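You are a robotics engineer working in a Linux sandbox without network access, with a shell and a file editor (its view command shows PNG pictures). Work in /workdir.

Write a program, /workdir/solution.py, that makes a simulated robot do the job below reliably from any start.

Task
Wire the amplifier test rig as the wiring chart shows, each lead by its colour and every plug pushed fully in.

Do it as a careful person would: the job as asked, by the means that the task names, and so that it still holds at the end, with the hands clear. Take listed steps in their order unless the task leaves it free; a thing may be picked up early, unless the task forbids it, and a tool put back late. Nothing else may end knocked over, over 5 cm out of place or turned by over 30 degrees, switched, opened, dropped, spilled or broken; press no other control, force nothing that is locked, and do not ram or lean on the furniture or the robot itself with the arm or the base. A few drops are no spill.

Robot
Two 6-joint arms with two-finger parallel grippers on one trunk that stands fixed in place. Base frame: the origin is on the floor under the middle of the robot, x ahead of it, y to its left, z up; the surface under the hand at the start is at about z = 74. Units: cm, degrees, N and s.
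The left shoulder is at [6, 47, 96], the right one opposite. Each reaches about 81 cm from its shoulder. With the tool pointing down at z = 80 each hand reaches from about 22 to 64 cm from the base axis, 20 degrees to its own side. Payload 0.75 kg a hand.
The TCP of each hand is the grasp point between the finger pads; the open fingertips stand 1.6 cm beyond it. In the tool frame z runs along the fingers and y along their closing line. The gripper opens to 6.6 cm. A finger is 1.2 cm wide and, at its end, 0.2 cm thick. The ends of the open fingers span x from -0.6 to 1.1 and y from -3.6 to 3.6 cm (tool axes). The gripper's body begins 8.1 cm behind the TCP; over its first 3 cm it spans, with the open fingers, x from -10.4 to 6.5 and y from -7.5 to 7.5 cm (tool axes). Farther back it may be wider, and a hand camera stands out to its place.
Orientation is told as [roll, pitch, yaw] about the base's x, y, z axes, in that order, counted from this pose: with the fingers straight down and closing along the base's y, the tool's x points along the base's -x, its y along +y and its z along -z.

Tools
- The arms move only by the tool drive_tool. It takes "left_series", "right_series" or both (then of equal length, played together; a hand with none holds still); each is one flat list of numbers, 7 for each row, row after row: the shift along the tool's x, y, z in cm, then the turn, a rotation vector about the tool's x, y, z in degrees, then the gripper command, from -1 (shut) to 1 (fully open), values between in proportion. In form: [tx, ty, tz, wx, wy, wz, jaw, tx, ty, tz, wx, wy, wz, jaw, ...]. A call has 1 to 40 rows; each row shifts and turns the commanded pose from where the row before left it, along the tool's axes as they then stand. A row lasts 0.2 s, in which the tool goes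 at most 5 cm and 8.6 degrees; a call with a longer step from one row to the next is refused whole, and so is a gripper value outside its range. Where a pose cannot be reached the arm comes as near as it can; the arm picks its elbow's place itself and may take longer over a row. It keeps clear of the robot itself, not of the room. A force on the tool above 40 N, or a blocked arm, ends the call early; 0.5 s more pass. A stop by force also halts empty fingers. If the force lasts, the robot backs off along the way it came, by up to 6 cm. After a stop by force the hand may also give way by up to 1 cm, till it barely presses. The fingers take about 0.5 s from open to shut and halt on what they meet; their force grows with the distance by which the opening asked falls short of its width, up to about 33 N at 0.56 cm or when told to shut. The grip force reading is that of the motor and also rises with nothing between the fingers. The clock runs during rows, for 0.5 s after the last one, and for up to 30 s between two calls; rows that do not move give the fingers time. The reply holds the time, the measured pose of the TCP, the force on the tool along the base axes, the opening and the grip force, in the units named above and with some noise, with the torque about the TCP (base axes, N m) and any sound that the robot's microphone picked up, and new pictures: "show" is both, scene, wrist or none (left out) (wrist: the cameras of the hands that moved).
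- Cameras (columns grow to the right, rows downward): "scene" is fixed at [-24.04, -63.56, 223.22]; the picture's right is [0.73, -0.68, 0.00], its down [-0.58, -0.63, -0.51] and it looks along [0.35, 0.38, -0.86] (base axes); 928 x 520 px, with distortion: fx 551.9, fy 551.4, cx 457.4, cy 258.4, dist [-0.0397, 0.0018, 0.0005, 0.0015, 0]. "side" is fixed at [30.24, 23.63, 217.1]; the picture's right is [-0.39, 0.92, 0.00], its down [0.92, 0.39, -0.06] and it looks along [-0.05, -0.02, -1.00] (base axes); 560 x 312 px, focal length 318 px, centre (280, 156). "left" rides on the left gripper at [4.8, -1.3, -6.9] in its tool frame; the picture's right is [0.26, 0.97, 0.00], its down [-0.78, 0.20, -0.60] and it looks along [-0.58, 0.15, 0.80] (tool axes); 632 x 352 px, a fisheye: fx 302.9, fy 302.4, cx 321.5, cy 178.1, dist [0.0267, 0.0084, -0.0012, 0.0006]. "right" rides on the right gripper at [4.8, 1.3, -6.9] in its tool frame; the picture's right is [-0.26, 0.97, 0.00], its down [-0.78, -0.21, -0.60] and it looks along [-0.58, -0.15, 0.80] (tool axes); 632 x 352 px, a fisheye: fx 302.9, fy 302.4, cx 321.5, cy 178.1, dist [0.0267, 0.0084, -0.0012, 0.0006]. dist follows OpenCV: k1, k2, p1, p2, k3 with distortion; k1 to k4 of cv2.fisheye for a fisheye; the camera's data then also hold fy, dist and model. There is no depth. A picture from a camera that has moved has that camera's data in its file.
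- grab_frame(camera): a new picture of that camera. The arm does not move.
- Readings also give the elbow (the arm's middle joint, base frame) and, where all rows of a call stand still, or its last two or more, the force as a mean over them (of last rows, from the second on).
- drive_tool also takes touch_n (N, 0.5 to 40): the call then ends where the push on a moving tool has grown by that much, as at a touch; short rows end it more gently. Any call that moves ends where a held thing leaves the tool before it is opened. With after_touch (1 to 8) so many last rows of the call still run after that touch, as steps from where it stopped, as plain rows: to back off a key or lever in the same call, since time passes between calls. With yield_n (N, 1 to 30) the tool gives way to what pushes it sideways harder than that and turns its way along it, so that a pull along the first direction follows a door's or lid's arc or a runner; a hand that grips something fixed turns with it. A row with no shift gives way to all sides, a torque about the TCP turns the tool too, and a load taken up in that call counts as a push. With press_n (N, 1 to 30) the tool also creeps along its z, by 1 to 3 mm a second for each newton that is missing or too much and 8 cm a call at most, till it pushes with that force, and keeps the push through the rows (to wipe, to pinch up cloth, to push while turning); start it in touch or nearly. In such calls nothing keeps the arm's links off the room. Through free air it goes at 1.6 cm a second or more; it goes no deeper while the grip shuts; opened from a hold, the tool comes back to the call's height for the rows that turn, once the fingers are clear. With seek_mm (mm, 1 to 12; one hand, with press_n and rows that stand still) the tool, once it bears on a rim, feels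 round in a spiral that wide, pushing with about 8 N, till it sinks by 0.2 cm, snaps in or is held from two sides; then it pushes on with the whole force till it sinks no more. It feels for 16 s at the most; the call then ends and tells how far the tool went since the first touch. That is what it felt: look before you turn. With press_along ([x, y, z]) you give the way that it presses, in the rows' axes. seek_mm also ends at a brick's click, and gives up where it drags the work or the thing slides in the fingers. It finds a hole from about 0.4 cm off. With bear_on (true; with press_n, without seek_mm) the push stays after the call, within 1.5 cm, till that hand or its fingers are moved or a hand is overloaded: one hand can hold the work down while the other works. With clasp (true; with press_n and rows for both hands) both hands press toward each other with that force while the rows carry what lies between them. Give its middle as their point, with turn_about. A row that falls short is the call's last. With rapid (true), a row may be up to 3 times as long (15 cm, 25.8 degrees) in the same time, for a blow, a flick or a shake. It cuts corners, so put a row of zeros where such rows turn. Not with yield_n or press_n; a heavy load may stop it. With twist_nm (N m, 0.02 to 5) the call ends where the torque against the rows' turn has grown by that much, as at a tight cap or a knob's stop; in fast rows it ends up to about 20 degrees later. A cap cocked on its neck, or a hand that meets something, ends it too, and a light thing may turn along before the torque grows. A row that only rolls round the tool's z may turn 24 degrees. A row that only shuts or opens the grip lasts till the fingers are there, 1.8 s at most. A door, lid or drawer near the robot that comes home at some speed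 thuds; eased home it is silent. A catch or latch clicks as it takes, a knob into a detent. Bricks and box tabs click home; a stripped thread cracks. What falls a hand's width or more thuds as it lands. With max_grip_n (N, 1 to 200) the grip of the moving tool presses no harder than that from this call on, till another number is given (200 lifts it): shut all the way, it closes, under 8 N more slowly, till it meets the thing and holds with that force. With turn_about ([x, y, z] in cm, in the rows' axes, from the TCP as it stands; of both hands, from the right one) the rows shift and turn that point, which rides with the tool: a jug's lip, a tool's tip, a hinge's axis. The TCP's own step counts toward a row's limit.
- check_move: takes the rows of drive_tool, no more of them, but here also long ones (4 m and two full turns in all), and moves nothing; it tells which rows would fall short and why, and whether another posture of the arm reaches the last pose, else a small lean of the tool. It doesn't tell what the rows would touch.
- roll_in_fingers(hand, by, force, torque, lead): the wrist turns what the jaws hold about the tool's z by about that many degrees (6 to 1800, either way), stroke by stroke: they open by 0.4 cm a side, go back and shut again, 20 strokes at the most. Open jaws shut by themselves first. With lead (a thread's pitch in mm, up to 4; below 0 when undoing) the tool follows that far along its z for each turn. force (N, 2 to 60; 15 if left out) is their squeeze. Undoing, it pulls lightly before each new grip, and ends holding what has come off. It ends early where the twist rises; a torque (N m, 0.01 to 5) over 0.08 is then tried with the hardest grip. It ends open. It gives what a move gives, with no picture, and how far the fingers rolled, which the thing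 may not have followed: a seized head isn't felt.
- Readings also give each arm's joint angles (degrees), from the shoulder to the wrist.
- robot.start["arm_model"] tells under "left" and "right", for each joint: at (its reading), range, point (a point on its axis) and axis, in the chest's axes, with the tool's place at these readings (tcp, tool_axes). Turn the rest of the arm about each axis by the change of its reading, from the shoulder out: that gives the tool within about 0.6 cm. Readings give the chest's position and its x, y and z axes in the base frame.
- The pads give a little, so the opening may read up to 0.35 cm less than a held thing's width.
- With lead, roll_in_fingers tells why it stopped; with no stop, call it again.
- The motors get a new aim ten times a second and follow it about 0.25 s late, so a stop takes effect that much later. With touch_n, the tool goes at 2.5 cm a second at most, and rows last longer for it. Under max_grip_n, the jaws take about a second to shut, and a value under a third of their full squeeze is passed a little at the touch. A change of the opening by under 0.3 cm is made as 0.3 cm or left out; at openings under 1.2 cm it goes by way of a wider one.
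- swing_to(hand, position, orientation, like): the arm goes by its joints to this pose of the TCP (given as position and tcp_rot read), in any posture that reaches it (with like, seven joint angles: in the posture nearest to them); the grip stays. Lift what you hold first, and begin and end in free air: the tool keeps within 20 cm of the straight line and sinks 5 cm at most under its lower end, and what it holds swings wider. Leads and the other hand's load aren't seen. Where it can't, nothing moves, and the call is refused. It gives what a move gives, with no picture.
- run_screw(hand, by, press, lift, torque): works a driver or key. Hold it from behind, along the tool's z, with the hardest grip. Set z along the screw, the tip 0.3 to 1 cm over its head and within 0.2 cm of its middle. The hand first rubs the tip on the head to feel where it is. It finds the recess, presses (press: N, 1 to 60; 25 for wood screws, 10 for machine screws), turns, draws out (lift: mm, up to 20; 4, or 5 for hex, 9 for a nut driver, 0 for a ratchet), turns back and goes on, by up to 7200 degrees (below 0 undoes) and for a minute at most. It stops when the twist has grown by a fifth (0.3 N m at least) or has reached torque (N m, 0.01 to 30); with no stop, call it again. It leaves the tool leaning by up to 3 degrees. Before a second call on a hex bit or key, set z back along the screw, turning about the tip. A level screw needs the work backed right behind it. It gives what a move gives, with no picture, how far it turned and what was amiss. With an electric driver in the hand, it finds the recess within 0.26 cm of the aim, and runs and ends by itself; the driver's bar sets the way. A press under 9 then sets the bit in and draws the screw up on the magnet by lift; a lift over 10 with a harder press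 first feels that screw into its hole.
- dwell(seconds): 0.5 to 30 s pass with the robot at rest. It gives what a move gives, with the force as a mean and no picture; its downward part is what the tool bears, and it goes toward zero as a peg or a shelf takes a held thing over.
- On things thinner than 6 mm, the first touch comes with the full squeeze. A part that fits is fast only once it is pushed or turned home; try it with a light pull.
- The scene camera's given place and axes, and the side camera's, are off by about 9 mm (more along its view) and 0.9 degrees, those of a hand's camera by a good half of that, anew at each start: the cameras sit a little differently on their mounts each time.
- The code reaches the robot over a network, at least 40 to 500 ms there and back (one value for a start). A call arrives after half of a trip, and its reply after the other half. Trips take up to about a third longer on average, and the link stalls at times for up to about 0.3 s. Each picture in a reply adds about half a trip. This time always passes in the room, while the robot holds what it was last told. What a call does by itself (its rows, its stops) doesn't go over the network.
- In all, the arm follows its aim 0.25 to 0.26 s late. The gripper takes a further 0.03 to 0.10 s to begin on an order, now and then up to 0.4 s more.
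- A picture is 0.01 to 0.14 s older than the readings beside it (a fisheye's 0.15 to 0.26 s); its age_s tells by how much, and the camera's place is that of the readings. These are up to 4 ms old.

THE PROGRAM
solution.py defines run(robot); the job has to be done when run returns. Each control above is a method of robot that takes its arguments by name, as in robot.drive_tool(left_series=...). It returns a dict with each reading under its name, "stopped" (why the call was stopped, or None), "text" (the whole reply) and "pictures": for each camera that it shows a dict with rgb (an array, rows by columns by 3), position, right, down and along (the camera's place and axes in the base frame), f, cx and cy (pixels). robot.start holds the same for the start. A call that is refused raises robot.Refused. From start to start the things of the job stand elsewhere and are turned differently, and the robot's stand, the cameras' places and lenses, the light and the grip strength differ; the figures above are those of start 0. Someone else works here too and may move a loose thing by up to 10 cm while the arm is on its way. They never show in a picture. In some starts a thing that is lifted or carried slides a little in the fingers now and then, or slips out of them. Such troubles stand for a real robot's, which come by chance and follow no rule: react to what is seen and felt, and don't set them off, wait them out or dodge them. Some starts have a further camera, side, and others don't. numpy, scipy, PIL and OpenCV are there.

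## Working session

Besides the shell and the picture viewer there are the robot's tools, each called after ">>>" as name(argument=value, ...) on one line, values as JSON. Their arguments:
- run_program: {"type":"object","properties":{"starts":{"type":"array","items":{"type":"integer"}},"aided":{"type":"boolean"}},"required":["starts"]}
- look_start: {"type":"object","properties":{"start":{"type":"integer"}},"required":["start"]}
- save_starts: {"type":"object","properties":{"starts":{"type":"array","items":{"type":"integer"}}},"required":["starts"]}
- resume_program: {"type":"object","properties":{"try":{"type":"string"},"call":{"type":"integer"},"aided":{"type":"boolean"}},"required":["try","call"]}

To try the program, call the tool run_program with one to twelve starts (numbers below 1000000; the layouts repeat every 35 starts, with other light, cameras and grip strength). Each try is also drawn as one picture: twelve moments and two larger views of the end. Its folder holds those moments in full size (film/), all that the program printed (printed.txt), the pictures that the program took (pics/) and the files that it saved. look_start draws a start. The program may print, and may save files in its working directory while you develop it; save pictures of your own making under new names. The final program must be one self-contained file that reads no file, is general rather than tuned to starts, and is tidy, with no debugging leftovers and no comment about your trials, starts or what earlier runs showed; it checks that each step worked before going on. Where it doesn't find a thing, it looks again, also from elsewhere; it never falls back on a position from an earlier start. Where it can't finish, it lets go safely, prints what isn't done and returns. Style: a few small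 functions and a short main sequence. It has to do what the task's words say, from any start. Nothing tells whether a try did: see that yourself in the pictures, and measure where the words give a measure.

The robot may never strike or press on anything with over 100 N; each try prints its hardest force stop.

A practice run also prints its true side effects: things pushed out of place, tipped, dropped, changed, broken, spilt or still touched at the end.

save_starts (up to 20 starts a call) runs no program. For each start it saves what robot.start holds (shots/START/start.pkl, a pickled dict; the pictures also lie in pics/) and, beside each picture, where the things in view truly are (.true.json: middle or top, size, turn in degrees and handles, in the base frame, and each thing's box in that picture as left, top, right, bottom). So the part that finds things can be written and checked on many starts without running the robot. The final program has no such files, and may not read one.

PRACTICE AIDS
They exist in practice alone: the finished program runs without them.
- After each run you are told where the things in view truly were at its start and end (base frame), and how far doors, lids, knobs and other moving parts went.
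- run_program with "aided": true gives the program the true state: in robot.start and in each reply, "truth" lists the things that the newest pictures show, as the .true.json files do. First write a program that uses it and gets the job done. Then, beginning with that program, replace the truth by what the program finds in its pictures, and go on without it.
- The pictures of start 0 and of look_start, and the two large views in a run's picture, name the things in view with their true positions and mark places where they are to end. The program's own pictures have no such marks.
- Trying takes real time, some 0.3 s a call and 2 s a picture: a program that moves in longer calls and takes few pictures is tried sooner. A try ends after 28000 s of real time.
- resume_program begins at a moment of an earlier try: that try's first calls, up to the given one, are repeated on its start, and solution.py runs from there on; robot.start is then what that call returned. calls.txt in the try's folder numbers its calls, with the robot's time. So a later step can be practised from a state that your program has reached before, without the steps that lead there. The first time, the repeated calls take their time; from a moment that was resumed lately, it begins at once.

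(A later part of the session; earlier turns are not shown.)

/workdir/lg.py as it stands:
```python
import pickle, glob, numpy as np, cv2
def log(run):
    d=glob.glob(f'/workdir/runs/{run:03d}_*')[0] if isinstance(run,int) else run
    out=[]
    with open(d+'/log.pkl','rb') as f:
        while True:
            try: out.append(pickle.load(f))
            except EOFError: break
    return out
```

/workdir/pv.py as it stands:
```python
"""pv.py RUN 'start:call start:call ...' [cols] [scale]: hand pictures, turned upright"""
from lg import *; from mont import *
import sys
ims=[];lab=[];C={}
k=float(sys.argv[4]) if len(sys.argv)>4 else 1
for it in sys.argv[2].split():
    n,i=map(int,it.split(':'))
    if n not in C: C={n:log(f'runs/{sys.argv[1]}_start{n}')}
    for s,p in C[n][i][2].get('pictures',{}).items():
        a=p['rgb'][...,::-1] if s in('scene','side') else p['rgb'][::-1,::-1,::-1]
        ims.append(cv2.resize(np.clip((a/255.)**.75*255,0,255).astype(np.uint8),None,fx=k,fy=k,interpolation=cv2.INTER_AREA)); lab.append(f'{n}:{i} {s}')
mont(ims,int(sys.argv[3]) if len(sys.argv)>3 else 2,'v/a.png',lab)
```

```bash
cd /workdir && for f in src/6* src/9* dev.py exp.py build.py sm.py; do echo "#### $f"; cat $f; done
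```

```text
#### src/60_leads.py
# ---------------------------------------------------------------- taking a plug

# Grips as (distance behind the body, pitch, roll). The rough ones only serve to move a plug to a better place.
ROUGH_GRIPS = [(back, pitch, roll) for back in (0, 5, 9) for roll in (0, 20, -20, 35, -35) for pitch in (-15, 0, 15)]
# The hand's outline with nearly shut fingers: depth along the tool, half width, and reach along -x and +x.
HAND_OUTLINE = np.array([(-11, 8, 11, 7), (-7.6, 8, 11, 7), (-7, 6.2, 6.4, 7), (-3.4, 5.5, 2.6, 7),
                         (-2.5, 3.5, 2.1, 2.1), (1.6, 1.8, .6, 1.2)])


def loose(bench, view, plugs):
    """Those of the plugs that lie beside the rig and are not a plugged one seen against the table."""
    eye, kept = view.camera[:3, 3], []
    for plug in plugs:
        middle = placed(plug.pose, (1.35, 0, 0))
        x, y, _ = placed(inv(bench.rig), middle)
        above = placed(inv(bench.rig), middle + (eye - middle) * (SOCKET_Z - RADIUS) / (eye[2] - middle[2]))
        if not (x > -1 and abs(y) < 38) and all(np.hypot(above[0] + 2, above[1] - SOCKETS[socket]) > 2
                                                 for socket, colour in bench.plugged.items() if colour == plug.colour):
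            kept.append(plug)
    return kept


def search(bench, arm, colour, near):
    """Loose plugs of this colour, seen from one place after another, beginning with `near`."""
    spots = [np.array((x, bench.home[1, 3] + y * arm.sign)) for x, y in product((26, 37), (14, 31, 48, 64))]
    for spot in [near] + sorted(spots, key=lambda spot: norm(spot - near)):
        with suppress(Hitch):
            rise(arm)
            arm.jaws = 6.6
            arm.go(hand((*spot, 96), pitch=15), look=True)
            view = arm.view()
            plugs = loose(bench, view, find_plugs(view, [colour], spot + (5, 0), 22))[:2]
            yield from sorted(plugs, key=lambda plug: .1 * abs(plug.pose[0, 3] - 25) - plug.score
                              if norm(plugs[0].pose[:2, 3] - plugs[-1].pose[:2, 3]) < 8 else 0)


def gripping(pitch, roll=0):
    """The tool's pose in a plug's frame, with the pads on its body and their ends on the table."""
    tip, tilt = placed(hand((0, 0, 0), pitch=pitch), (.78, 0, 1.6)), np.radians(abs(roll))
    beyond = (RADIUS - (RADIUS + .2) * np.sin(tilt)) / np.cos(tilt)
    return pose(roll=roll) @ hand((.8 - tip[0], 0, -tip[2] - beyond), pitch=pitch)


def over(arm, plug, back, pitch, roll):
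    """The tool's pose for gripping a lying plug, turned a little where the wrist's range ends."""
    turn = wrapped(heading(plug) - arm.bearing(plug))
    return plug @ pose((1.3 - back, 0, 0), yaw=np.clip(turn, -163, 163) - turn) @ pose((-1.3, 0, 0)) @ gripping(pitch, roll)


def choose_grip(bench, arm, plug, grips):
    """The first grip in which the hand reaches the plug and keeps clear of the rig and its plugs."""
    plugged = [(x, SOCKETS[socket], SOCKET_Z) for socket in bench.plugged for x in (-2, -3, -4)]
    wall = placed(bench.home, grid(np.arange(-40, 10, 2), [-82], np.arange(0, 14, 2)).reshape(-1, 3))
    obstacles = np.r_[placed(bench.rig, [*RIG_EDGES[:, 0], *plugged]), wall]

    def is_clear(grip):
        x, y, z = placed(inv(over(arm, plug, *grip)), obstacles).T
        side, ahead, behind = (np.interp(z, HAND_OUTLINE[:, 0], size, right=0) for size in HAND_OUTLINE.T[1:])
        return not np.any((abs(y) < side) & (-ahead < x) & (x < behind))

    return first_lean(arm, lambda *grip: over(arm, plug, *grip), filter(is_clear, grips))


def look_closely(bench, arm, plug, grips):
    """Follow the plug with the hand right above it until it lies still there; gives its pose and a grip."""
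    rise(arm, height=10)
    where, arm.jaws = plug.pose, 4.2
    grip = choose_grip(bench, arm, where, grips)
    arm.go(shifted(over(arm, where, *grip) @ pose((0, 0, -5)), z=6))
    for _ in range(4):
        arm.go(over(arm, where, *grip) @ pose((0, 0, -5)), look=True)
        view = arm.view()
        found = loose(bench, view, find_plugs(view, [plug.colour], placed(where, (1.35, 0, 0)), 6, .35))
        if not found:
            break
        last, where = where, min((p.pose for p in found), key=lambda T: norm(difference(T, where)))
        note('close', plug.colour, grip, where[:3, 3], heading(where), 'moved', difference(where, last) * DEG, truth(where))
        if norm(difference(where, last) * (1, 1, 1, 0, 0, 5)) < 1.5:
            return where, grip
        grip = choose_grip(bench, arm, where, grips)
    raise Hitch(f'the {plug.colour} plug is not where it was seen')


def take(arm, plug, back, pitch, roll):
    """Grip the plug, or its cable at `back` behind it, and lift it; sets the tool's pose in the plug's frame."""
    goal, arm.jaws = over(arm, plug, back, pitch, roll), 2.4
    for up in (2.2, 1.3, .7):
        arm.go(shifted(goal, z=up), speed=2 if up > 2 else .5)
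    arm.jaws = 1.7
    arm.go(goal, push=(0, 0, -3), speed=.5)
    arm.set_jaws(0)
    tool = arm.tool
    table = min(placed(tool, [(.78, .72, 1.6), (.78, -.72, 1.6)])[:, 2].min(), TABLE + .1)
    middle = tool[:3, 3] + tool[:3, 2] * (table + RADIUS - tool[2, 3]) / tool[2, 2]
    held = pose(middle, yaw=facing(tool))
    held = held @ pose((placed(inv(held), plug[:3, 3])[0] - back, 0, 0), roll=roll)
    note('take', arm.opening, 'table', table, 'held-plug', difference(held, plug) * DEG, truth(held))
    if not (arm.holds() or back and arm.opening > .1):
        arm.set_jaws(2.4)
        raise Hitch('the plug was missed')
    arm.grip = inv(held) @ tool
    arm.go(shifted(tool, z=3), speed=1.5)
    note('lifted', arm.opening, truth(arm.tool @ inv(arm.grip)))


def let_go(arm):
    """Ease off, open a little and draw the fingers back along themselves."""
    with suppress(Hitch):
        arm.bear((0, 0, 0))
    tool, arm.grip = arm.tool, None
    arm.set_jaws(1.9)
    arm.go(tool @ pose((0, 0, -3.5)), speed=1.5)


def resting_place(bench, arm, colour):
    """Where a plug of this lead lies well in reach, outside its first socket."""
    return bench.rig @ pose((-7.5, SOCKETS[CHART[colour][0]] + 20 * arm.sign, RADIUS), yaw=-90 * arm.sign)


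def put_down(bench, arm, colour):
    """Lay the held plug on the table, to be taken anew."""
    with suppress(Hitch):
        x, y, _ = placed(inv(bench.rig), arm.tool[:3, 3])
        if x > -5 and abs(y) < 38:
            arm.go(shifted(arm.tool, x=-3), speed=1)
        rise(arm, height=11)
        for up in (9, 1.5, .2):
            arm.go(shifted(resting_place(bench, arm, colour), z=up) @ arm.grip, speed=3)
    let_go(arm)


# ---------------------------------------------------------------- plugging it in

# Places of a plug's rear shoulder: pin on the socket's rim, caught in its mouth, and fully in.
RIM, HALF_IN, HOME = -4.6, -3.45, -2.75


def holding_at(arm, rig, socket, x, y=0, z=0):
    """The tool's pose with the held plug before the socket; the hand rolls toward a far-off shoulder."""
    def rolled(roll, *shift):
        return rig @ pose(np.add(shift, (0, SOCKETS[socket], SOCKET_Z)), roll=-roll * arm.sign) @ arm.grip

    rolls = (roll for elbow in (70, 60, 35) for roll in range(0, 50, 10) if arm.reaches(rolled(roll, HOME, 0, 0), elbow))
    return rolled(next(rolls, 40), x, y, z)


def is_tall(socket):
    return abs(SOCKETS[socket]) > 23


def carry(bench, arm, socket, trailing):
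    """Bring the held plug along the front of the rig; a loose lead is made to trail along it, clear of the table's edge."""
    y, turn = placed(inv(bench.rig), arm.tool[:3, 3])[1], arm.coordinates(arm.joints)[5]
    yaws = (-75 * arm.sign,) * 2 if trailing else (turn / 2, 0)
    for goal in (shifted(arm.tool, z=6), bench.rig @ hand((-4, y - 4 * arm.sign, 11.5), yaw=yaws[0]),
                 bench.rig @ hand((-4, SOCKETS[socket] + 7 * arm.sign, 11.5), pitch=-5, yaw=yaws[1])):
        arm.go(goal, speed=3)
        if not arm.holds():
            raise Hitch('the plug slipped out')


def present(bench, arm, socket, slack):
    """Hold the plug where its socket is in view, and take its pose in the fingers anew if its tip is off by `slack`."""
    arm.go(holding_at(arm, bench.rig, socket, -8, z=5), speed=3, look=True)
    if not arm.holds():
        raise Hitch('the plug slipped out')
    seen = seen_grip(arm)
    off = placed(arm.grip @ inv(seen), (4.3, 0, 0)) - (4.3, 0, 0)
    note('present', off, 'lean', np.degrees(np.arcsin(arm.grip[0, 2])), np.degrees(np.arcsin(seen[0, 2])), truth(arm.tool @ inv(arm.grip)))
    if norm(off * (.6, 1, 1)) > slack:
        arm.grip = seen
    if not (8 if is_tall(socket) else -2) < np.degrees(np.arcsin(arm.grip[0, 2])) < 36:
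        raise Hitch('the plug has turned in the fingers')


def depth(bench, arm):
    """How far in the held plug's shoulder is at the least, by the hand's place and by a new picture."""
    arm.look()
    tool = inv(sight_rig(bench, arm)) @ arm.tool
    felt, seen = (placed(tool @ inv(grip), (2.7, 0, 0))[0] - 2.7 for grip in (arm.grip, seen_grip(arm)))
    note('depth', felt, seen, arm.snapped, np.degrees(arm.joints[2]), bench.rig[:2, 3], heading(bench.rig), truth(arm.tool @ inv(arm.grip)))
    return min(felt, seen + .15)


def line_up(arm, goal, way):
    """Glide down to the goal along the way, in short steps that make up for the joints' friction."""
    for _ in range(3):
        for back, up in ((2.4, 1.6), (1.4, .8), (.6, .3), (0, 0)):
            arm.go(shifted(goal, *(0, 0, up) - back * way), speed=2 if back > 2 else .4)
        note('lined', difference(arm.tool, goal) * DEG)
        if norm(np.cross(arm.tool[:3, 3] - goal[:3, 3], way)) < .2:
            return


def press(bench, arm, socket, pushes):
    """Press on and a little down, ever harder, until the plug snaps in or the grip or the rig gives way."""
    start, way = arm.tool[:3, 3], bench.rig[:3, 0]
    with suppress(Hitch):
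        if not arm.other.braced:
            brace(bench, arm.other, socket)
        for push in pushes:
            if not arm.snapped and (arm.tool[:3, 3] - start) @ way < 1.3:
                share = min(.8 * push, 26)
                arm.bear(share * way + min(push / 3, 9) * arm.tool[:3, 2], (push - share) * way, hold=2)
                note('press', push, arm.snapped, (arm.tool[:3, 3] - start), 'F', force(arm).round(), force(arm.other).round(), placed(inv(bench.rig), arm.other.tool[:3, 3]))


def set_in(bench, arm, socket):
    """Slide the held plug's pin into the socket's mouth; on the rim, look again and try a little aside."""
    for tried, (y, z) in enumerate(((0, 0), (0, 0), (0, .3), (0, -.3), (.3, 0), (-.3, 0))):
        present(bench, arm, socket, .12 if tried else .25)
        with suppress(Hitch):
            rig = sight_rig(bench, arm)
            line_up(arm, holding_at(arm, rig, socket, RIM - .3, y, z), rig[:3, 0])
            note('before', socket, y, z, placed(inv(rig), (arm.tool @ inv(arm.grip))[:3, 3]) - (0, SOCKETS[socket], SOCKET_Z), truth(arm.tool @ inv(arm.grip)))
            arm.go(holding_at(arm, rig, socket, RIM + .5, y, z), push=rig[:3, 0], speed=.4)
            arm.go(holding_at(arm, rig, socket, HALF_IN, y, z), push=4 * rig[:3, 0], speed=.4)
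        for push in (18, 27):
            press(bench, arm, socket, [push])
            reached = HOME if arm.snapped else depth(bench, arm)
            if reached > HALF_IN - .35:
                return
            if reached < RIM + .4:
                break
        arm.go(holding_at(arm, bench.rig, socket, RIM - 1.5), speed=.7)
    raise Hitch('the plug does not go in')


def grip_behind(bench, arm, socket, shoulder):
    """Move the grip to the tail of a half-set plug, so that the fingers bear on its shoulder."""
    arm.bear((0, 0, 0), look=True)
    rig = sight_rig(bench, arm)
    arm.set_jaws(1.9)
    for back in (2.7, 2.3, 1.95):
        arm.go(holding_at(arm, rig, socket, shoulder - back), speed=.5)
    arm.set_jaws(0)
    note('behind', arm.opening, placed(inv(rig), (arm.tool @ inv(arm.grip))[:3, 3]) - (shoulder, SOCKETS[socket], SOCKET_Z), bench.rig[:2, 3], heading(bench.rig))
    brace(bench, arm.other, socket)


def plug_in(bench, arm, socket):
    """Set the held plug in its socket, press it home and let go; tells whether it snapped in."""
    arm.snapped = False
    set_in(bench, arm, socket)
    press(bench, arm, socket, (24, 30, 35, 40, 45))
    if not arm.snapped:
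        with suppress(Hitch):
            arm.bear((0, 0, 0))
        shoulder = min(depth(bench, arm), HALF_IN + .25)
        if shoulder < HALF_IN - .3 and not arm.snapped:
            raise Hitch('the plug is not in its socket')
        for _ in range(4):
            with suppress(Hitch):
                if not arm.snapped:
                    grip_behind(bench, arm, socket, shoulder)
                    press(bench, arm, socket, (18, 27, 34, 40, 45))
    with suppress(Hitch):
        let_go(arm)
    return arm.snapped


def inspect(bench, arm, socket):
    arm.jaws = 6.6
    arm.go(finger_at(bench.rig, (-2, SOCKETS[socket] + 3 * arm.sign, 12), -5, -15 * arm.sign), look=True)
    sight_rig(bench, arm)
    note('after', socket, bench.rig[:3, 3], heading(bench.rig), truth(bench.rig @ pose((HOME, SOCKETS[socket], SOCKET_Z))))


def fetch(bench, arm, colour, socket, near):
    """Find and take a plug of this colour; tells whether it is held fit to be plugged in."""
    pitches = (-20, -15, -10) if is_tall(socket) else (-15, -8, -2)
    grips = [(0, pitch, roll) for roll in (0, 10, -10, 20, -20) for pitch in pitches]
    for plug in search(bench, arm, colour, near):
        note('=====', colour, socket, plug.pose[:3, 3], heading(plug.pose), truth(plug.pose))
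        with suppress(Hitch):
            where, grip = look_closely(bench, arm, plug, grips + ROUGH_GRIPS)
            take(arm, where, *grip)
            return grip in grips
    raise Hitch(f'no loose {colour} plug was found')


def connect(bench, arm, colour, socket):
    """Put one plug of this lead into the socket, trying anew after each hitch."""
    first = socket == CHART[colour][0]
    near = bench.home[:2, 3] * (0, 1) + (30, 58 * arm.sign) if first else resting_place(bench, arm, colour)[:2, 3]
    for _ in range(5):
        try:
            slide_rig(bench, np.clip(bench.home[0, 3] - 12, 38, 42), short=3)
            rise(arm)
            arm.go(hand((*near, 96), pitch=15))
            brace(bench, arm.other, socket)
            if fetch(bench, arm, colour, socket, near):
                carry(bench, arm, socket, colour not in bench.plugged.values())
                seated = plug_in(bench, arm, socket)
                bench.plugged[socket] = colour
                with suppress(Hitch):
                    inspect(bench, arm, socket)
                return seated
        except Hitch:
            pass
        with suppress(Hitch):
            if arm.grip is not None:
                near = resting_place(bench, arm, colour)[:2, 3]
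                put_down(bench, arm, colour) if arm.opening > .1 else let_go(arm)
            locate_rig(bench, arm)
    return False


#### src/90_main.py
def run(robot):
    bench = Bench(robot)
    try:
        survey(bench)
        for colour, sockets in CHART.items():
            for socket in sockets:
                if not connect(bench, bench.arms[SOCKETS[sockets[0]] < 0], colour, socket):
                    print(f'Not done: the {colour} lead is not fully in {socket}')
        slide_rig(bench, ends_of(bench.home))
    except Hitch as hitch:
        print('Not done:', hitch)
    park(*bench.arms)
#### dev.py


# ======================= development harness
import pickle, os, traceback, time as _time
DEG = np.array([1, 1, 1, 57.3, 57.3, 57.3])
np.set_printoptions(precision=2, suppress=True, linewidth=250)
HITCHES = [0]
def _hitch(self, text):
    Exception.__init__(self, text); HITCHES[0] += REC.n >= len(REC.old)
    note('HITCH', text, '@', '>'.join(f.name for f in traceback.extract_stack()[-6:-1] if f.name not in ('run', '<module>')))
Hitch.__init__ = _hitch
class Rec:
    def __init__(s, robot, replay=None, upto=0, out='.'):
        s.r = robot; s.n = 0; s.old = []; s.f = open(out + '/log.pkl', 'wb'); s.notes = open(out + '/notes.txt', 'w'); s.times = open(out + '/times.txt', 'w'); s.Refused = getattr(robot, 'Refused', ValueError)
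        if replay:
            with open(replay + '/log.pkl', 'rb') as f:
                try:
                    while len(s.old) <= upto: s.old.append(pickle.load(f))
                except EOFError: pass
        s.start = s.last = s.old[0][2] if s.old else robot.start; s.truth = []; s.dump('start', {}, s.start)
    def dump(s, name, kw, res): pickle.dump((name, kw, res), s.f); s.f.flush()
    def __getattr__(s, name):
        def call(**kw):
            s.n += 1
            if s.n < len(s.old):
                res = s.old[s.n][2]; s.old[s.n - 1] = None
                o = s.old[s.n][1]
                if any(k not in o or np.shape(o[k]) != np.shape(kw[k]) or (np.ndim(kw[k]) and np.abs(np.subtract(o[k], kw[k])).max() > .05) for k in kw): note('REPLAY DIFFERS')
            elif s.r is None or s.last.get('time', 0) > LIMIT[0] or HITCHES[0] > LIMIT[1]: raise SystemExit
            else:
                t0 = _time.time(); res = getattr(s.r, name)(**kw)
                print(s.n, round(_time.time() - t0, 1), round(res.get('time', 0) - s.last.get('time', 0), 1), len(res.get('pictures', {})), file=s.times, flush=True)
            s.dump(name, kw, res); s.last = res if 'left_position' in res else s.last
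            if res.get('pictures'): s.truth = res.get('truth', [])
            if res.get('stopped'): note('STOPPED', res['stopped'][:150])
            ex = [l for l in res.get('text', '').split('\n') if l and not l.startswith(('left_', 'right_', 'chest', 'time', 'stopped', 'left joints', 'right joints', 'every row', 'stops so far', 'left hand would', 'right hand would'))]
            if ex: note('TEXT', ' | '.join(ex)[:200])
            return res
        return call
def note(*a):
    f = lambda v: f'{v:.2f}' if isinstance(v, (float, np.floating)) else str(v)
    print(REC.n, f"t{REC.last.get('time', 0):.0f}", *map(f, a), file=REC.notes, flush=True)
def truth(T):
    c = placed(T, (1.75, 0, 0)); ts = [t for t in REC.last.get('truth', []) if 'plug' in t['name']]
    if not ts: return ''
    t = min(ts, key=lambda t: norm(t['centre'] - c))
    return f"TRUE d{placed(inv(T), t['centre']) - (1.75, 0, 0)} yaw{wrapped(t['yaw'] + 90 - heading(T)):.0f} tilt{t['tilt']}"
def things(what=''):
    r = REC.grab_frame(camera='scene'); T = r.get('truth', [])
    return 'THINGS ' + ' '.join(f"{t['name'].split()[0][0]}{tuple(np.round(t['centre']).astype(int).tolist())}".replace(' ', '') for t in T if what in t['name'])
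def layout():
    P = [pickle.load(open(f'/workdir/shots/{n}/start.pkl', 'rb'))['left_position'] for n in range(35)] if os.path.exists('/workdir/shots') else None
    return int(np.argmin(norm(np.subtract(P, REC.start['left_position']), axis=1)))
def force(arm): return np.array(REC.last.get(arm.side + '_mean force', REC.last[arm.side + '_ft_force']))
_run = run
def run(robot, out='.'):
    global REC
    REC = Rec(robot, *REPLAY, out=out); t0 = _time.time()
    try: _run(REC)
    except SystemExit: pass
    except Exception: print(traceback.format_exc()[-900:])
    print('calls', REC.n, 'sim', REC.last.get('time'), 'real', round(_time.time() - t0))
#### exp.py
_survey = survey
def survey(bench):
    global CHART
    _survey(bench)
    CHART = {c: CHART[c] for c in ['yellow', 'green']}
_carry = carry
def carry(bench, arm, socket, trailing):
    _carry(bench, arm, socket, trailing)
    if trailing: note('carried', things('plug'))
#### build.py
"""build.py [final | FOLDER CALL]"""
import sys,glob,re,os
src=''.join(open(f).read() for f in sorted(glob.glob('/workdir/src/*.py')))
if sys.argv[1:]==['final']:
    src=''.join(l for l in src.splitlines(True) if not l.lstrip().startswith('note('))
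else:
    rp=('/workdir/runs/'+sys.argv[1],int(sys.argv[2])) if len(sys.argv)>2 else (None,0)
    if os.environ.get('EXP'): src+='\n\n'+open('/workdir/exp.py').read()
    src+=open('/workdir/dev.py').read()+f'REPLAY = {rp}\nLIMIT = {os.environ.get("LIMIT","(9999, 40)")}\n'
open('/workdir/solution.py','w').write(src); compile(src,'solution.py','exec'); print(len(src.splitlines()),'lines')
#### sm.py
import sys,re,glob
run=sys.argv[1]; pat=sys.argv[3] if len(sys.argv)>3 else 'HITCH|=====|corner|slide|depth|press|take|after|brace|STOPPED'
for n in (eval(sys.argv[2]) if len(sys.argv)>2 and sys.argv[2] else sorted(int(d.split('start')[1]) for d in glob.glob(f'runs/{run}_start*'))):
    print('## start',n)
    for l in open(f'runs/{run}_start{n}/notes.txt'):
        if re.search(pat,l): print(re.sub(r'\s+',' ',l.replace('the force on the tool passed its limit at','F').replace('TRUE','T'))[:int(sys.argv[4]) if len(sys.argv)>4 else 130])
```

```bash
cd /workdir && ls runs | tail -12; ls runs/041_start10; python sm.py 041 "[10]" "." 170 | sed -n '1,400p' | awk '$1>=55 && $1<=130' | grep -v rigfit | grep -v " move " | head -90
```

```text
040_start7
040_start8
041_start10
041_start11
041_start13
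041_start3
041_start34
041_start4
041_start5
041_start6
041_start7
041_start8
calls.txt
film
film.png
log.pkl
notes.txt
pics
printed.txt
solution.py
times.txt
57 t120 after COM [40.31 2.74 74. ] -0.30 T d[-0.48 -0.13 0.06] yaw0 tilt90 
57 t120 slide miss [0.74 0.37] 2.74 
58 t122 brace 9.53 [ 0.38 -0.02 -0.32] [12. 3. 16.] [64. 23. 32.] 
59 t124 cand yellow [27.92 42.93] -101.12 score 0.82 0.93 1.00 0.00 [0.63 0.59 0. 0.82 0.88 0.14] 
59 t124 ===== yellow DC + [27.92 42.93 74.55] -101.12 T d[-1.19 -0.63 0.05] yaw179 tilt90 
63 t131 cand yellow [27.38 40.75] 77.98 score 0.96 0.96 1.00 0.10 [0.83 0.52 0.41 0.57 0.69 0.46] 
63 t131 cand yellow [27.95 43.39] -101.84 score 0.79 0.92 0.96 0.07 [0.53 0.88 0.34 0.51 0.44 0.03] 
63 t131 close yellow (0, -15, 0) [27.95 43.39 74.55] -101.84 moved [ 0.03 0.46 0. 0. 0. -0.71] T d[-0.73 -0.55 0.05] yaw180 tilt90 
68 t138 take 1.03 table 73.98 held-plug [-0.31 0.07 -0.02 0. 0. -0.36] T d[-0.66 -0.52 0.07] yaw-180 tilt90 
69 t140 lifted 1.03 T d[-0.59 -0.55 0.04] yaw-180 tilt90 
73 t149 present [ 0.06 0. -0.04] lean 15.18 17.71 T d[-1.13 -0.16 0.07] yaw179 tilt93 
77 t155 lined [-0.31 -0.19 0.12 -0.34 -0.06 -0.03] 
81 t162 lined [-0.37 -0.21 0.05 0.17 0.21 -0.29] 
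85 t168 lined [-0.35 -0.18 0.1 -0.11 0.42 -0.16] 
85 t168 before DC + 0 0 [-5.25 -0.18 0.11] T d[-1.2 -0.09 0.09] yaw-179 tilt94 
88 t173 bear l [16. -0. -6.] [37.94 8.71 79.78] F [-21. 7. 4.] 
88 t173 press 18 False [ 0.02 -0.02 -0.01] F [-21. 7. 4.] [14. 4. 14.] [11.83 -2.94 6.17] 
89 t174 depth -3.62 -3.48 False 91.64 [40.27 2.74] -0.48 T d[-1.15 -0.09 0.13] yaw-180 tilt93 
90 t176 bear l [21. -0. -8.] [37.97 8.68 79.77] F [-26. 7. 4.] 
90 t176 press 24 False [ 0.03 -0.02 -0.01] F [-26. 7. 4.] [14. 4. 14.] [11.83 -2.99 6.16] 
91 t178 bear l [26. -0. -9.] [37.97 8.66 79.76] F [-28. 4. 6.] 
91 t178 press 30 False [ 0.03 -0.04 -0.02] F [-28. 4. 6.] [16. 5. 14.] [11.84 -3. 6.16] 
92 t179 bear l [28. -0. -9.] [37.97 8.65 79.75] F [-32. 5. 6.] 
92 t179 press 35 False [ 0.04 -0.05 -0.03] F [-32. 5. 6.] [15. 5. 14.] [11.85 -3. 6.15] 
93 t181 bear l [28. -0. -9.] [37.98 8.63 79.74] F [-33. 8. 4.] 
93 t181 press 40 False [ 0.05 -0.07 -0.04] F [-33. 8. 4.] [15. 4. 14.] [11.86 -3. 6.15] 
94 t182 bear l [28. -0. -9.] [37.99 8.61 79.74] F [-33. 6. 6.] 
94 t182 press 45 False [ 0.06 -0.09 -0.04] F [-33. 6. 6.] [15. 5. 14.] [11.87 -3.03 6.17] 
95 t185 bear l [0 0 0] [38.05 8.67 79.73] F [-4. 4. -1.] 
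96 t186 depth -3.72 -3.60 False 91.52 [40.46 2.78] -0.84 T d[-1.17 -0.14 0.07] yaw-179 tilt93 
97 t188 bear l [0 0 0] [38.06 8.65 79.75] F [-2. -0. -0.] 
102 t197 behind 0.00 [-2.16 -0.14 -0.1 ] [40.45 2.77] -0.88 
102 t197 brace 9.53 [ 0.49 -0.04 -0.29] [14. 3. 15.] [64. 23. 32.] 
103 t200 bear l [16. -0. -6.] [37.61 10.19 79.58] F [-5. 6. 0.] 
103 t200 press 18 False [1.69 0.93 0.22] F [-5. 6. 0.] [14. 3. 15.] [11.83 -3.03 6.21] 
104 t201 bear l [0 0 0] [37.7 10.28 79.61] F [-3. 3. -1.] 
109 t210 behind 0.00 [-1.83 -0.08 0. ] [40.44 2.75] -0.83 
109 t210 brace 9.53 [ 0.48 -0.03 -0.29] [14. 3. 15.] [64. 22. 32.] 
110 t213 bear l [16. -0. -6.] [37.89 10.19 79.61] F [-3. 3. -1.] 
110 t213 press 18 False [1.67 0.92 0.17] F [-3. 3. -1.] [14. 3. 15.] [11.82 -3.01 6.21] 
111 t214 bear l [0 0 0] [37.95 10.21 79.59] F [ 2. -5. -2.] 
116 t223 behind 0.00 [-1.91 0.05 -0.05] [40.45 2.71] -0.75 
116 t223 brace 9.53 [ 0.47 -0.01 -0.29] [14. 3. 15.] [64. 22. 32.] 
117 t226 bear l [16. -0. -6.] [37.79 10.43 79.46] F [-2. 2. -1.] 
117 t226 press 18 False [1.65 1.06 0.09] F [-2. 2. -1.] [15. 3. 15.] [11.81 -2.99 6.21] 
118 t227 bear l [0 0 0] [37.93 10.48 79.52] F [ 3. -5. -2.] 
123 t236 behind 0.00 [-1.94 0.19 -0.09] [40.47 2.68] -0.73 
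123 t236 brace 9.53 [ 0.45 0.02 -0.29] [14. 3. 15.] [64. 23. 32.] 
124 t239 bear l [16. -0. -6.] [37.77 10.43 79.45] F [-2. 2. -1.] 
124 t239 press 18 False [1.64 0.96 0.1 ] F [-2. 2. -1.] [14. 3. 15.] [11.79 -2.96 6.21] 
125 t240 bear l [0 0 0] [37.84 10.4 79.44] F [ 2. -3. -2.] 
128 t245 after DC + [40.44 2.69 74. ] -0.69 T d[-5.13 0.99 -2.84] yaw151 tilt99 
128 t245 slide miss [1.1 0.26] 2.69 
```

View /workdir/start0/pics/000_scene.png

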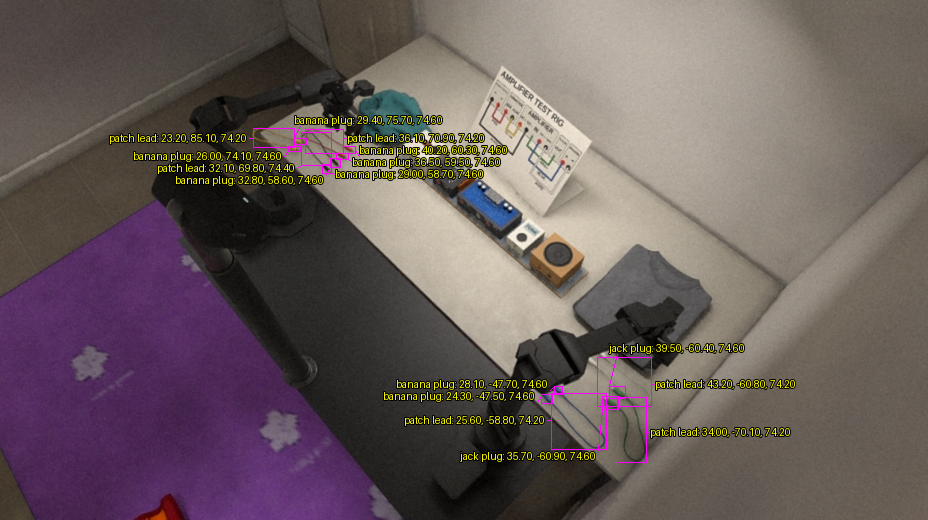

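```bash
cd /workdir && python pv.py 041 "10:73 10:89 10:96 10:97 10:104 10:128" 2 1 && python sm.py 041 "[10]" "." 200 | awk '$1>=84 && $1<=103' | grep -v rigfit | cut -c1-200
```

```text
84 t167 move l [ 36.1 9.2 79.8 -0.1 -15.4 -0.4] err [ 0.04 -0.04 -0.03 0.32 -0.18 0.04] w 1.03 F [-8. 10. 2.] lag [ 0.2 0.4 0.7 -0.4 0.3 0.6] v 0.40 
85 t168 move l [ 36.3 9.1 79.6 -0.6 -14.8 -0.5] err [-0.35 -0.18 0.1 -0.11 0.42 -0.16] w 1.03 F [-11. 10. 5.] lag [0.5 0.3 0.7 0.3 0.5 0.3] v 0.40 
85 t168 lined [-0.35 -0.18 0.1 -0.11 0.42 -0.16] 
85 t168 before DC + 0 0 [-5.25 -0.18 0.11] T d[-1.2 -0.09 0.09] yaw-179 tilt94 
86 t170 move l [ 37.1 8.7 79.7 -1. -15.2 -1.4] err [-0.3 -0.56 0.18 -0.5 0.01 -1.25] w 1.03 F [-13. 5. 5.] lag [ 1.1 0.2 0.5 0.9 0.3 -0.8] v 0.40 P 
87 t172 move l [ 37.9 8.7 79.8 -1.1 -15.5 -0.9] err [-0.17 -0.54 0.28 -0.58 -0.31 -0.75] w 1.03 F [-17. 8. 4.] lag [ 1.5 0.2 0.6 0.7 0.4 -0. ] v 0.40 P 
88 t173 bear l [16. -0. -6.] [37.94 8.71 79.78] F [-21. 7. 4.] 
88 t173 press 18 False [ 0.02 -0.02 -0.01] F [-21. 7. 4.] [14. 4. 14.] [11.83 -2.94 6.17] 
89 t174 depth -3.62 -3.48 False 91.64 [40.27 2.74] -0.48 T d[-1.15 -0.09 0.13] yaw-180 tilt93 
90 t176 bear l [21. -0. -8.] [37.97 8.68 79.77] F [-26. 7. 4.] 
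90 t176 press 24 False [ 0.03 -0.02 -0.01] F [-26. 7. 4.] [14. 4. 14.] [11.83 -2.99 6.16] 
91 t178 bear l [26. -0. -9.] [37.97 8.66 79.76] F [-28. 4. 6.] 
91 t178 press 30 False [ 0.03 -0.04 -0.02] F [-28. 4. 6.] [16. 5. 14.] [11.84 -3. 6.16] 
92 t179 bear l [28. -0. -9.] [37.97 8.65 79.75] F [-32. 5. 6.] 
92 t179 press 35 False [ 0.04 -0.05 -0.03] F [-32. 5. 6.] [15. 5. 14.] [11.85 -3. 6.15] 
93 t181 bear l [28. -0. -9.] [37.98 8.63 79.74] F [-33. 8. 4.] 
93 t181 press 40 False [ 0.05 -0.07 -0.04] F [-33. 8. 4.] [15. 4. 14.] [11.86 -3. 6.15] 
94 t182 bear l [28. -0. -9.] [37.99 8.61 79.74] F [-33. 6. 6.] 
94 t182 press 45 False [ 0.06 -0.09 -0.04] F [-33. 6. 6.] [15. 5. 14.] [11.87 -3.03 6.17] 
95 t185 bear l [0 0 0] [38.05 8.67 79.73] F [-4. 4. -1.] 
96 t186 depth -3.72 -3.60 False 91.52 [40.46 2.78] -0.84 T d[-1.17 -0.14 0.07] yaw-179 tilt93 
97 t188 bear l [0 0 0] [38.06 8.65 79.75] F [-2. -0. -0.] 
99 t192 move l [ 35.3 9.7 78.8 -0. -15. -0.7] err [-0.05 0.32 -0.65 0.53 0.2 0.21] w 1.93 F [ 9. -12. -6.] lag [-0.4 2.4 0.1 0.2 0.2 -0.2] v 0.50 
100 t194 move l [ 36. 9.7 79.3 -0.2 -14.9 -0.3] err [ 0.21 0.33 -0.13 0.3 0.36 0.5 ] w 1.93 F [-2. 0. -8.] lag [ 0.1 2.5 0.6 -0.1 0. 0. ] v 0.50 
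101 t196 move l [ 36. 9.5 79.4 -0.5 -15.1 -0.3] err [-0.09 0.08 -0.03 0. 0.15 0.43] w 1.93 F [-6. 9. 3.] lag [-0.3 0.2 0.9 -0.1 -0.1 0.1] v 0.50 
102 t197 behind 0.00 [-2.16 -0.14 -0.1 ] [40.45 2.77] -0.88 
102 t197 brace 9.53 [ 0.49 -0.04 -0.29] [14. 3. 15.] [64. 23. 32.] 
103 t200 bear l [16. -0. -6.] [37.61 10.19 79.58] F [-5. 6. 0.] 
103 t200 press 18 False [1.69 0.93 0.22] F [-5. 6. 0.] [14. 3. 15.] [11.83 -3.03 6.21] 
```

View /workdir/v/a.png

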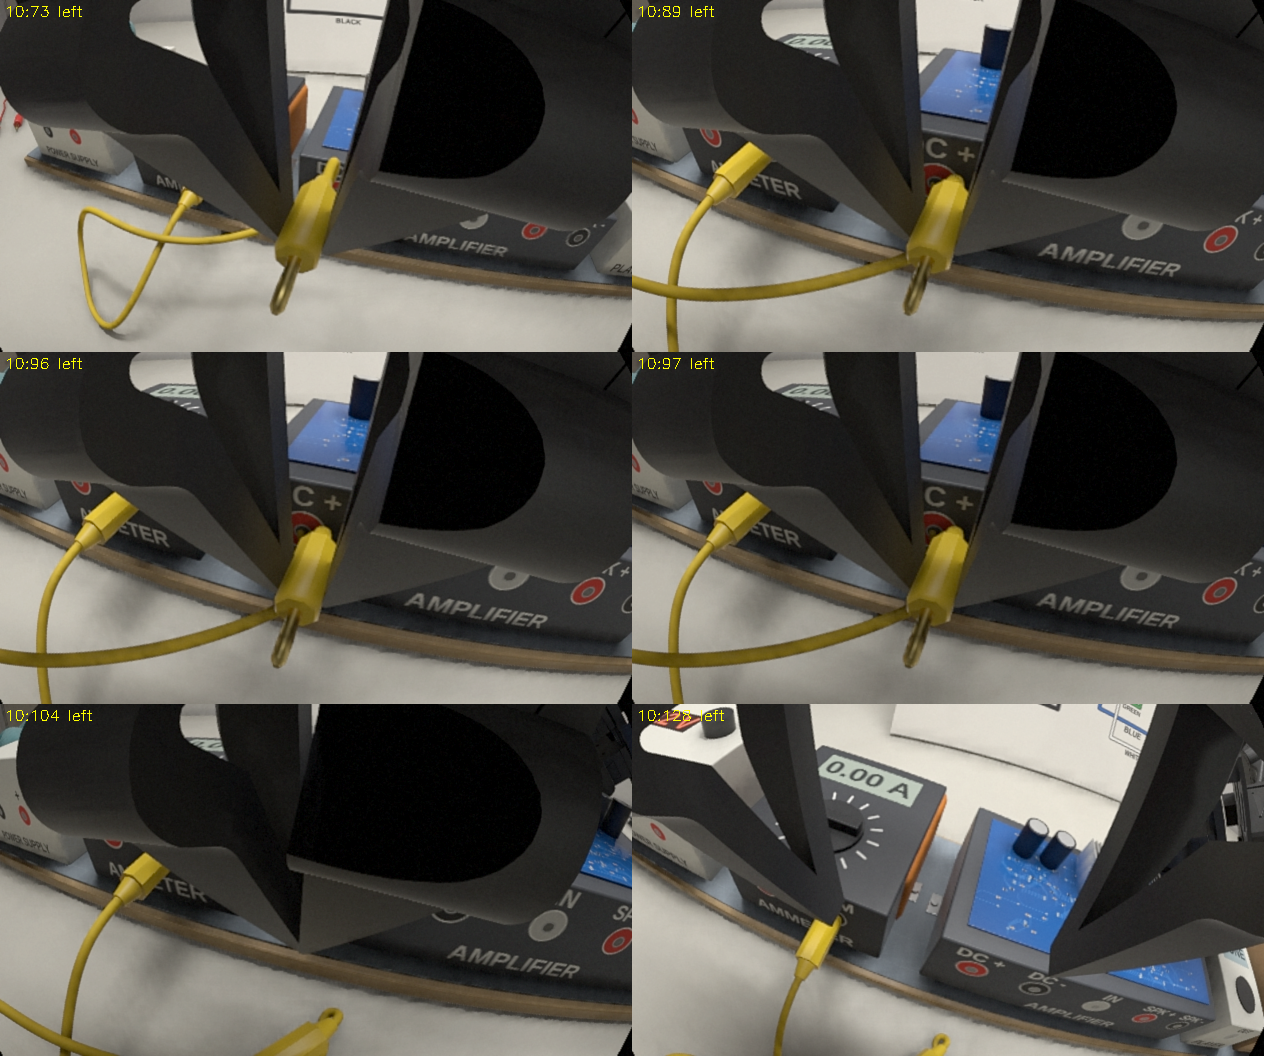

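```bash
cd /workdir && python sm.py 041 "" "=====|carried|HITCH|STOPPED" 175 | cut -c1-175 | awk '!s[$3 $4 $5 $6 $7 $8]++ || /start/' | head -120
```

```text
## start 3
27 t63 ===== yellow COM [25.76 60.95 74.55] -67.71 T d[-0.26 -0.45 0.05] yaw1 tilt90 
41 t82 carried THINGS b(34,56,75) b(38,57,75) b(35,18,84) b(27,47,75) b(42,59,75) b(45,58,75) j(26,-62,75) j(30,-63,75) b(34,-66,75) b(37,-67,75) 
64 t121 ===== yellow DC + [26.83 34.63 74.55] 76.81 T d[0.32 0.21 0.05] yaw0 tilt90 
100 t180 ===== green OUT [ 24.53 -63.42 74.55] 73.21 T d[ 0.39 -0.79 0.05] yaw1 tilt90 
113 t199 carried THINGS b(34,56,75) b(38,57,75) b(38,11,78) b(38,3,78) b(42,59,75) b(45,58,75) j(35,-27,84) j(28,-56,75) b(34,-66,75) b(37,-67,75) 
136 t237 ===== green IN [ 27.58 -43.14 74.55] -73.31 T d[-0.1 0.78 0.05] yaw1 tilt90 
## start 4
27 t64 ===== yellow COM [26.48 70.63 74.55] -91.08 T d[-0.09 -1.55 0.05] yaw1 tilt90 
40 t84 carried THINGS b(31,60,75) b(34,58,75) b(36,27,84) b(28,57,75) b(40,73,75) b(44,72,75) j(26,-50,75) j(30,-51,75) b(34,-50,75) b(38,-51,75) 
60 t116 ===== yellow DC + [28.62 44.72 74.55] 76.91 T d[-0.06 1.03 0.05] yaw1 tilt90 
104 t188 ===== green OUT [ 26.19 -51.85 74.55] 74.72 T d[-0.36 0.06 0.05] yaw0 tilt90 
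117 t208 carried THINGS b(31,60,75) b(34,58,75) b(39,21,78) b(39,14,78) b(40,73,75) b(44,72,75) j(36,-17,84) j(29,-45,75) b(34,-50,75) b(38,-51,75) 
139 t246 ===== green IN [ 28.97 -32.59 74.55] -72.19 T d[-0.18 -0.05 0.05] yaw1 tilt90 
## start 5
27 t69 ===== yellow COM [24.24 51.03 74.55] -65.39 T d[0.48 0.26 0.05] yaw-1 tilt90 
41 t91 carried THINGS b(36,51,75) b(39,52,75) b(36,18,84) b(29,46,75) b(41,60,75) b(45,59,75) j(27,-69,75) j(30,-70,75) b(34,-63,75) b(38,-64,75) 
65 t136 ===== yellow DC + [26.4 35.43 74.55] 79.82 T d[-0.08 -0.41 0.05] yaw-1 tilt90 
114 t227 ===== green OUT [ 26.68 -70.74 74.55] 73.35 T d[-0.36 0.4 0.05] yaw1 tilt90 
127 t249 carried THINGS b(36,51,75) b(39,52,75) b(39,11,78) b(39,4,78) b(41,60,75) b(45,59,75) j(36,-26,84) j(32,-57,75) b(34,-63,75) b(38,-64,75) 
151 t294 ===== green IN [ 30.25 -42.14 74.55] -71.92 T d[ 0.09 -0.34 0.05] yaw-0 tilt90 
## start 6
26 t60 ===== yellow COM [25.51 61.69 74.55] -117.70 T d[-0.05 -0.25 0.05] yaw-0 tilt90 
40 t81 carried THINGS b(26,50,75) b(32,52,75) b(25,57,75) b(34,23,84) b(35,63,75) b(38,62,75) j(21,-65,75) j(25,-65,75) b(29,-62,75) b(33,-62,75) 
72 t133 ===== yellow DC + [27.4 48.88 74.55] 93.70 T d[ 0.17 -0.02 0.05] yaw0 tilt90 
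112 t197 ===== green OUT [ 25.67 -66.13 74.55] 98.86 T d[-0.22 0.54 0.05] yaw0 tilt90 
126 t218 carried THINGS b(28,46,75) b(33,49,75) b(37,9,78) b(37,16,78) b(35,63,75) j(20,-45,75) j(34,-21,84) b(29,-62,75) b(33,-62,75) b(36,-59,75) 
152 t260 ===== green IN [ 19.36 -36.59 74.55] -90.81 T d[-0.03 -0.34 0.05] yaw1 tilt90 
182 t260 HITCH a place is out of reach @ connect>fetch>look_closely>choose_grip>first_lean 
184 t268 ===== green IN [ 19.38 -36.56 74.55] -90.03 T d[-0.01 -0.38 0.05] yaw0 tilt90 
216 t276 ===== green IN [ 19.31 -37.77 74.55] 88.29 T d[-2.29 0.3 0.05] yaw-178 tilt90 
249 t288 HITCH no loose green plug was found @ connect>fetch 
259 t305 ===== green IN [ 19.32 -36.55 74.55] -90.89 T d[ 0.01 -0.29 0.05] yaw1 tilt90 
291 t313 ===== green IN [ 19.41 -36.54 74.55] -90.27 T d[ 0.01 -0.4 0.05] yaw0 tilt90 
323 t322 ===== green IN [ 19.31 -37.87 74.55] 88.56 T d[-2.19 0.3 0.05] yaw-179 tilt90 
354 t328 ===== green IN [ 19.31 -37.7 74.55] 78.01 T d[-2.4 0.18 0.05] yaw-168 tilt90 
## start 7
26 t60 ===== yellow COM [22.84 61.93 74.55] -64.75 T d[-0.1 0.39 0.05] yaw1 tilt90 
43 t79 carried THINGS b(25,44,75) b(29,44,75) b(24,48,75) b(35,13,84) b(38,54,75) b(41,52,75) j(21,-68,75) j(25,-68,75) b(29,-67,75) b(33,-67,75) 
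66 t117 ===== yellow DC + [20.73 34.96 74.55] 95.82 T d[ 0.35 -0.48 0.05] yaw0 tilt90 
106 t163 ===== yellow DC + [30.07 28.83 74.55] 7.89 T d[0.53 0.16 0.25] yaw-92 tilt98 
140 t216 ===== green OUT [ 24.61 -70.47 74.55] 87.12 T d[ 0.25 -0.49 0.05] yaw-1 tilt90 
153 t235 carried THINGS b(25,43,75) b(29,44,75) b(37,-1,78) b(37,6,78) b(38,54,75) b(41,52,75) j(22,-64,75) j(34,-32,84) b(29,-67,75) b(33,-67,75) 
171 t262 ===== green IN [ 20.84 -54.47 74.55] -98.19 T d[-0.48 0.54 0.05] yaw0 tilt90 
210 t308 ===== green IN [ 25.74 -49.66 74.55] -19.40 T d[0.33 0.59 0.05] yaw1 tilt90 
246 t366 STOPPED stopped in row 8 (right hand): F 40 N (the readings are from after the stop); the commanded pose is now the me 
246 t366 HITCH the arm was stopped @ slide_rig>shove>move>drive 
250 t370 HITCH the rig is not in sight @ slide_rig>locate_rig>sight_rig 
## start 8
25 t62 STOPPED stopped in row 6 (right hand): F 40 N (the readings are from after the stop); the commanded pose is now the me 
28 t66 ===== yellow COM [25.22 66.41 74.55] -112.71 T d[ 0.38 -0.65 0.05] yaw-0 tilt90 
42 t90 carried THINGS b(25,57,75) b(28,55,75) b(21,52,75) b(34,22,84) b(35,69,75) b(39,68,75) j(24,-55,75) b(28,-56,75) b(32,-56,75) b(36,-64,75) 
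77 t153 ===== yellow DC + [21.38 45.33 74.55] 97.88 T d[0.04 0.75 0.05] yaw-1 tilt90 
123 t208 ===== yellow DC + [27.98 38.32 74.55] -10.14 T d[-0.77 -0.25 0.05] yaw-1 tilt90 
157 t266 ===== green OUT [ 25.65 -56.21 74.55] 95.96 T d[-0.22 1.1 0.05] yaw-1 tilt90 
174 t289 carried THINGS b(25,57,75) b(28,55,75) b(36,9,78) b(36,16,78) b(35,69,75) b(39,68,75) j(20,-52,75) j(32,-22,84) b(28,-56,75) b(32,-56,75) 
198 t332 ===== green IN [ 20.74 -42.86 74.55] -92.21 T d[ 0.23 -1.06 0.05] yaw0 tilt90 
228 t341 ===== green IN [ 20.75 -42.88 74.55] -92.21 T d[ 0.21 -1.07 0.05] yaw0 tilt90 
257 t341 ===== green IN [ 20.75 -42.87 74.55] -92.22 T d[ 0.22 -1.07 0.05] yaw0 tilt90 
288 t360 ===== green IN [ 20.72 -42.89 74.55] -92.20 T d[ 0.2 -1.04 0.05] yaw0 tilt90 
321 t379 ===== green IN [ 20.76 -42.8 74.55] -92.14 T d[ 0.29 -1.08 0.05] yaw0 tilt90 
361 t405 ===== green IN [ 20.76 -42.86 74.55] -92.53 T d[ 0.23 -1.08 0.05] yaw1 tilt90 
392 t415 ===== green IN [ 20.72 -42.85 74.55] -91.96 T d[ 0.23 -1.06 0.05] yaw-0 tilt90 
## start 10
27 t68 ===== yellow COM [27.45 53.83 74.55] -68.70 T d[-0.25 -0.64 0.05] yaw-0 tilt90 
40 t89 carried THINGS b(41,55,75) b(44,53,75) b(36,23,84) b(29,48,75) b(40,68,75) b(43,69,75) j(26,-60,75) j(30,-60,75) b(34,-61,75) b(38,-60,75) 
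59 t124 ===== yellow DC + [27.92 42.93 74.55] -101.12 T d[-1.19 -0.63 0.05] yaw179 tilt90 
137 t263 ===== green OUT [ 26.38 -61.32 74.55] 79.63 T d[-0.21 0.57 0.05] yaw0 tilt90 
150 t285 carried THINGS b(41,55,75) b(44,53,75) b(39,16,78) b(34,10,75) b(40,68,75) b(43,69,75) j(35,-21,84) j(27,-53,75) b(34,-61,75) b(38,-60,75) 
174 t329 ===== green IN [ 27.23 -37.73 74.55] -78.46 T d[-0.12 -0.36 0.05] yaw0 tilt90 
## start 11
26 t60 ===== yellow COM [23.98 68.8 74.55] -56.97 T d[0.34 0.45 0.05] yaw-0 tilt90 
39 t78 carried THINGS b(37,56,75) b(41,55,75) b(23,52,75) b(35,23,84) b(40,67,75) b(43,65,75) j(25,-59,75) b(29,-56,75) b(33,-60,75) b(37,-60,75) 
59 t109 ===== yellow DC + [21.8 45.19 74.55] 92.77 T d[ 0.15 -0.39 0.05] yaw0 tilt90 
100 t168 ===== green OUT [ 25.26 -59.96 74.55] 98.52 T d[-0.39 -0.04 0.05] yaw0 tilt88 
117 t189 carried THINGS b(37,56,75) b(41,55,75) b(37,9,78) b(37,16,78) b(40,67,75) b(43,65,75) j(22,-55,75) j(34,-22,84) b(24,-49,75) b(35,-58,75) 
141 t228 ===== green IN [ 22.26 -46.26 74.55] -100.58 T d[-0.52 0.17 0.05] yaw-3 tilt90 
150 t234 HITCH the green plug is not where it was seen @ connect>fetch>look_closely 
153 t240 ===== green IN [ 22.25 -46.27 74.55] -100.72 T d[-0.54 0.18 0.05] yaw-3 tilt90 
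## start 13
27 t67 ===== yellow COM [24.22 57.1 74.55] -67.84 T d[-0.16 0.19 0.05] yaw-0 tilt90 
44 t89 carried THINGS b(36,51,75) b(40,50,75) b(36,18,84) b(26,50,75) b(45,59,75) b(48,59,75) j(28,-64,75) j(32,-63,75) b(33,-70,75) b(37,-70,75) 
70 t135 ===== yellow DC + [26.32 34.71 74.55] 78.28 T d[ 0.33 -0.26 0.05] yaw-0 tilt90 
78 t148 STOPPED stopped in row 1 (left hand): F 40 N (the readings are from after the stop); the commanded pose is now the mea 
81 t154 ===== yellow DC + [31.16 30.06 74.55] 57.22 T d[ 0.43 -0.18 0.05] yaw-0 tilt90 
118 t220 ===== green OUT [ 28.38 -65.59 74.55] 108.12 T d[ 0. -0.07 0.05] yaw-0 tilt90 
132 t243 carried THINGS b(36,51,75) b(40,50,75) b(38,11,78) b(38,4,78) b(45,59,75) b(48,59,75) j(35,-26,84) j(35,-57,75) b(33,-70,75) b(37,-70,75) 
157 t288 ===== green IN [ 29.63 -40.01 74.55] -49.63 T d[-0.1 0.26 0.05] yaw-0 tilt90 
## start 34
26 t61 ===== yellow COM [25.61 72.85 74.55] -91.30 T d[-0.1 0.03 0.05] yaw0 tilt90 
40 t83 carried THINGS b(32,56,75) b(36,54,75) b(23,55,75) b(34,23,84) b(34,67,75) b(37,68,75) b(23,-56,75) b(27,-55,75) b(31,-61,75) b(34,-60,75) 
59 t115 ===== yellow DC + [22.41 45.22 74.55] 89.56 T d[ 0.33 -0.18 0.05] yaw-1 tilt90 
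82 t151 HITCH no loose yellow plug was found @ connect>fetch 
160 t309 ===== green OUT [ 18.43 -64.81 74.55] 80.00 T d[-0. -0.06 0.05] yaw0 tilt90 
199 t353 ===== green OUT [ 28.89 -35.81 74.55] 78.84 T d[ 0.03 -0.16 0.05] yaw-1 tilt90 
212 t371 carried THINGS b(32,56,75) b(36,54,75) b(17,43,75) b(36,16,78) b(34,67,75) b(37,68,75) j(33,-22,84) b(27,-55,75) 
236 t411 ===== green IN [ 20.64 -44.54 74.55] -100.38 T d[-0.09 0.17 0.05] yaw0 tilt90 
```

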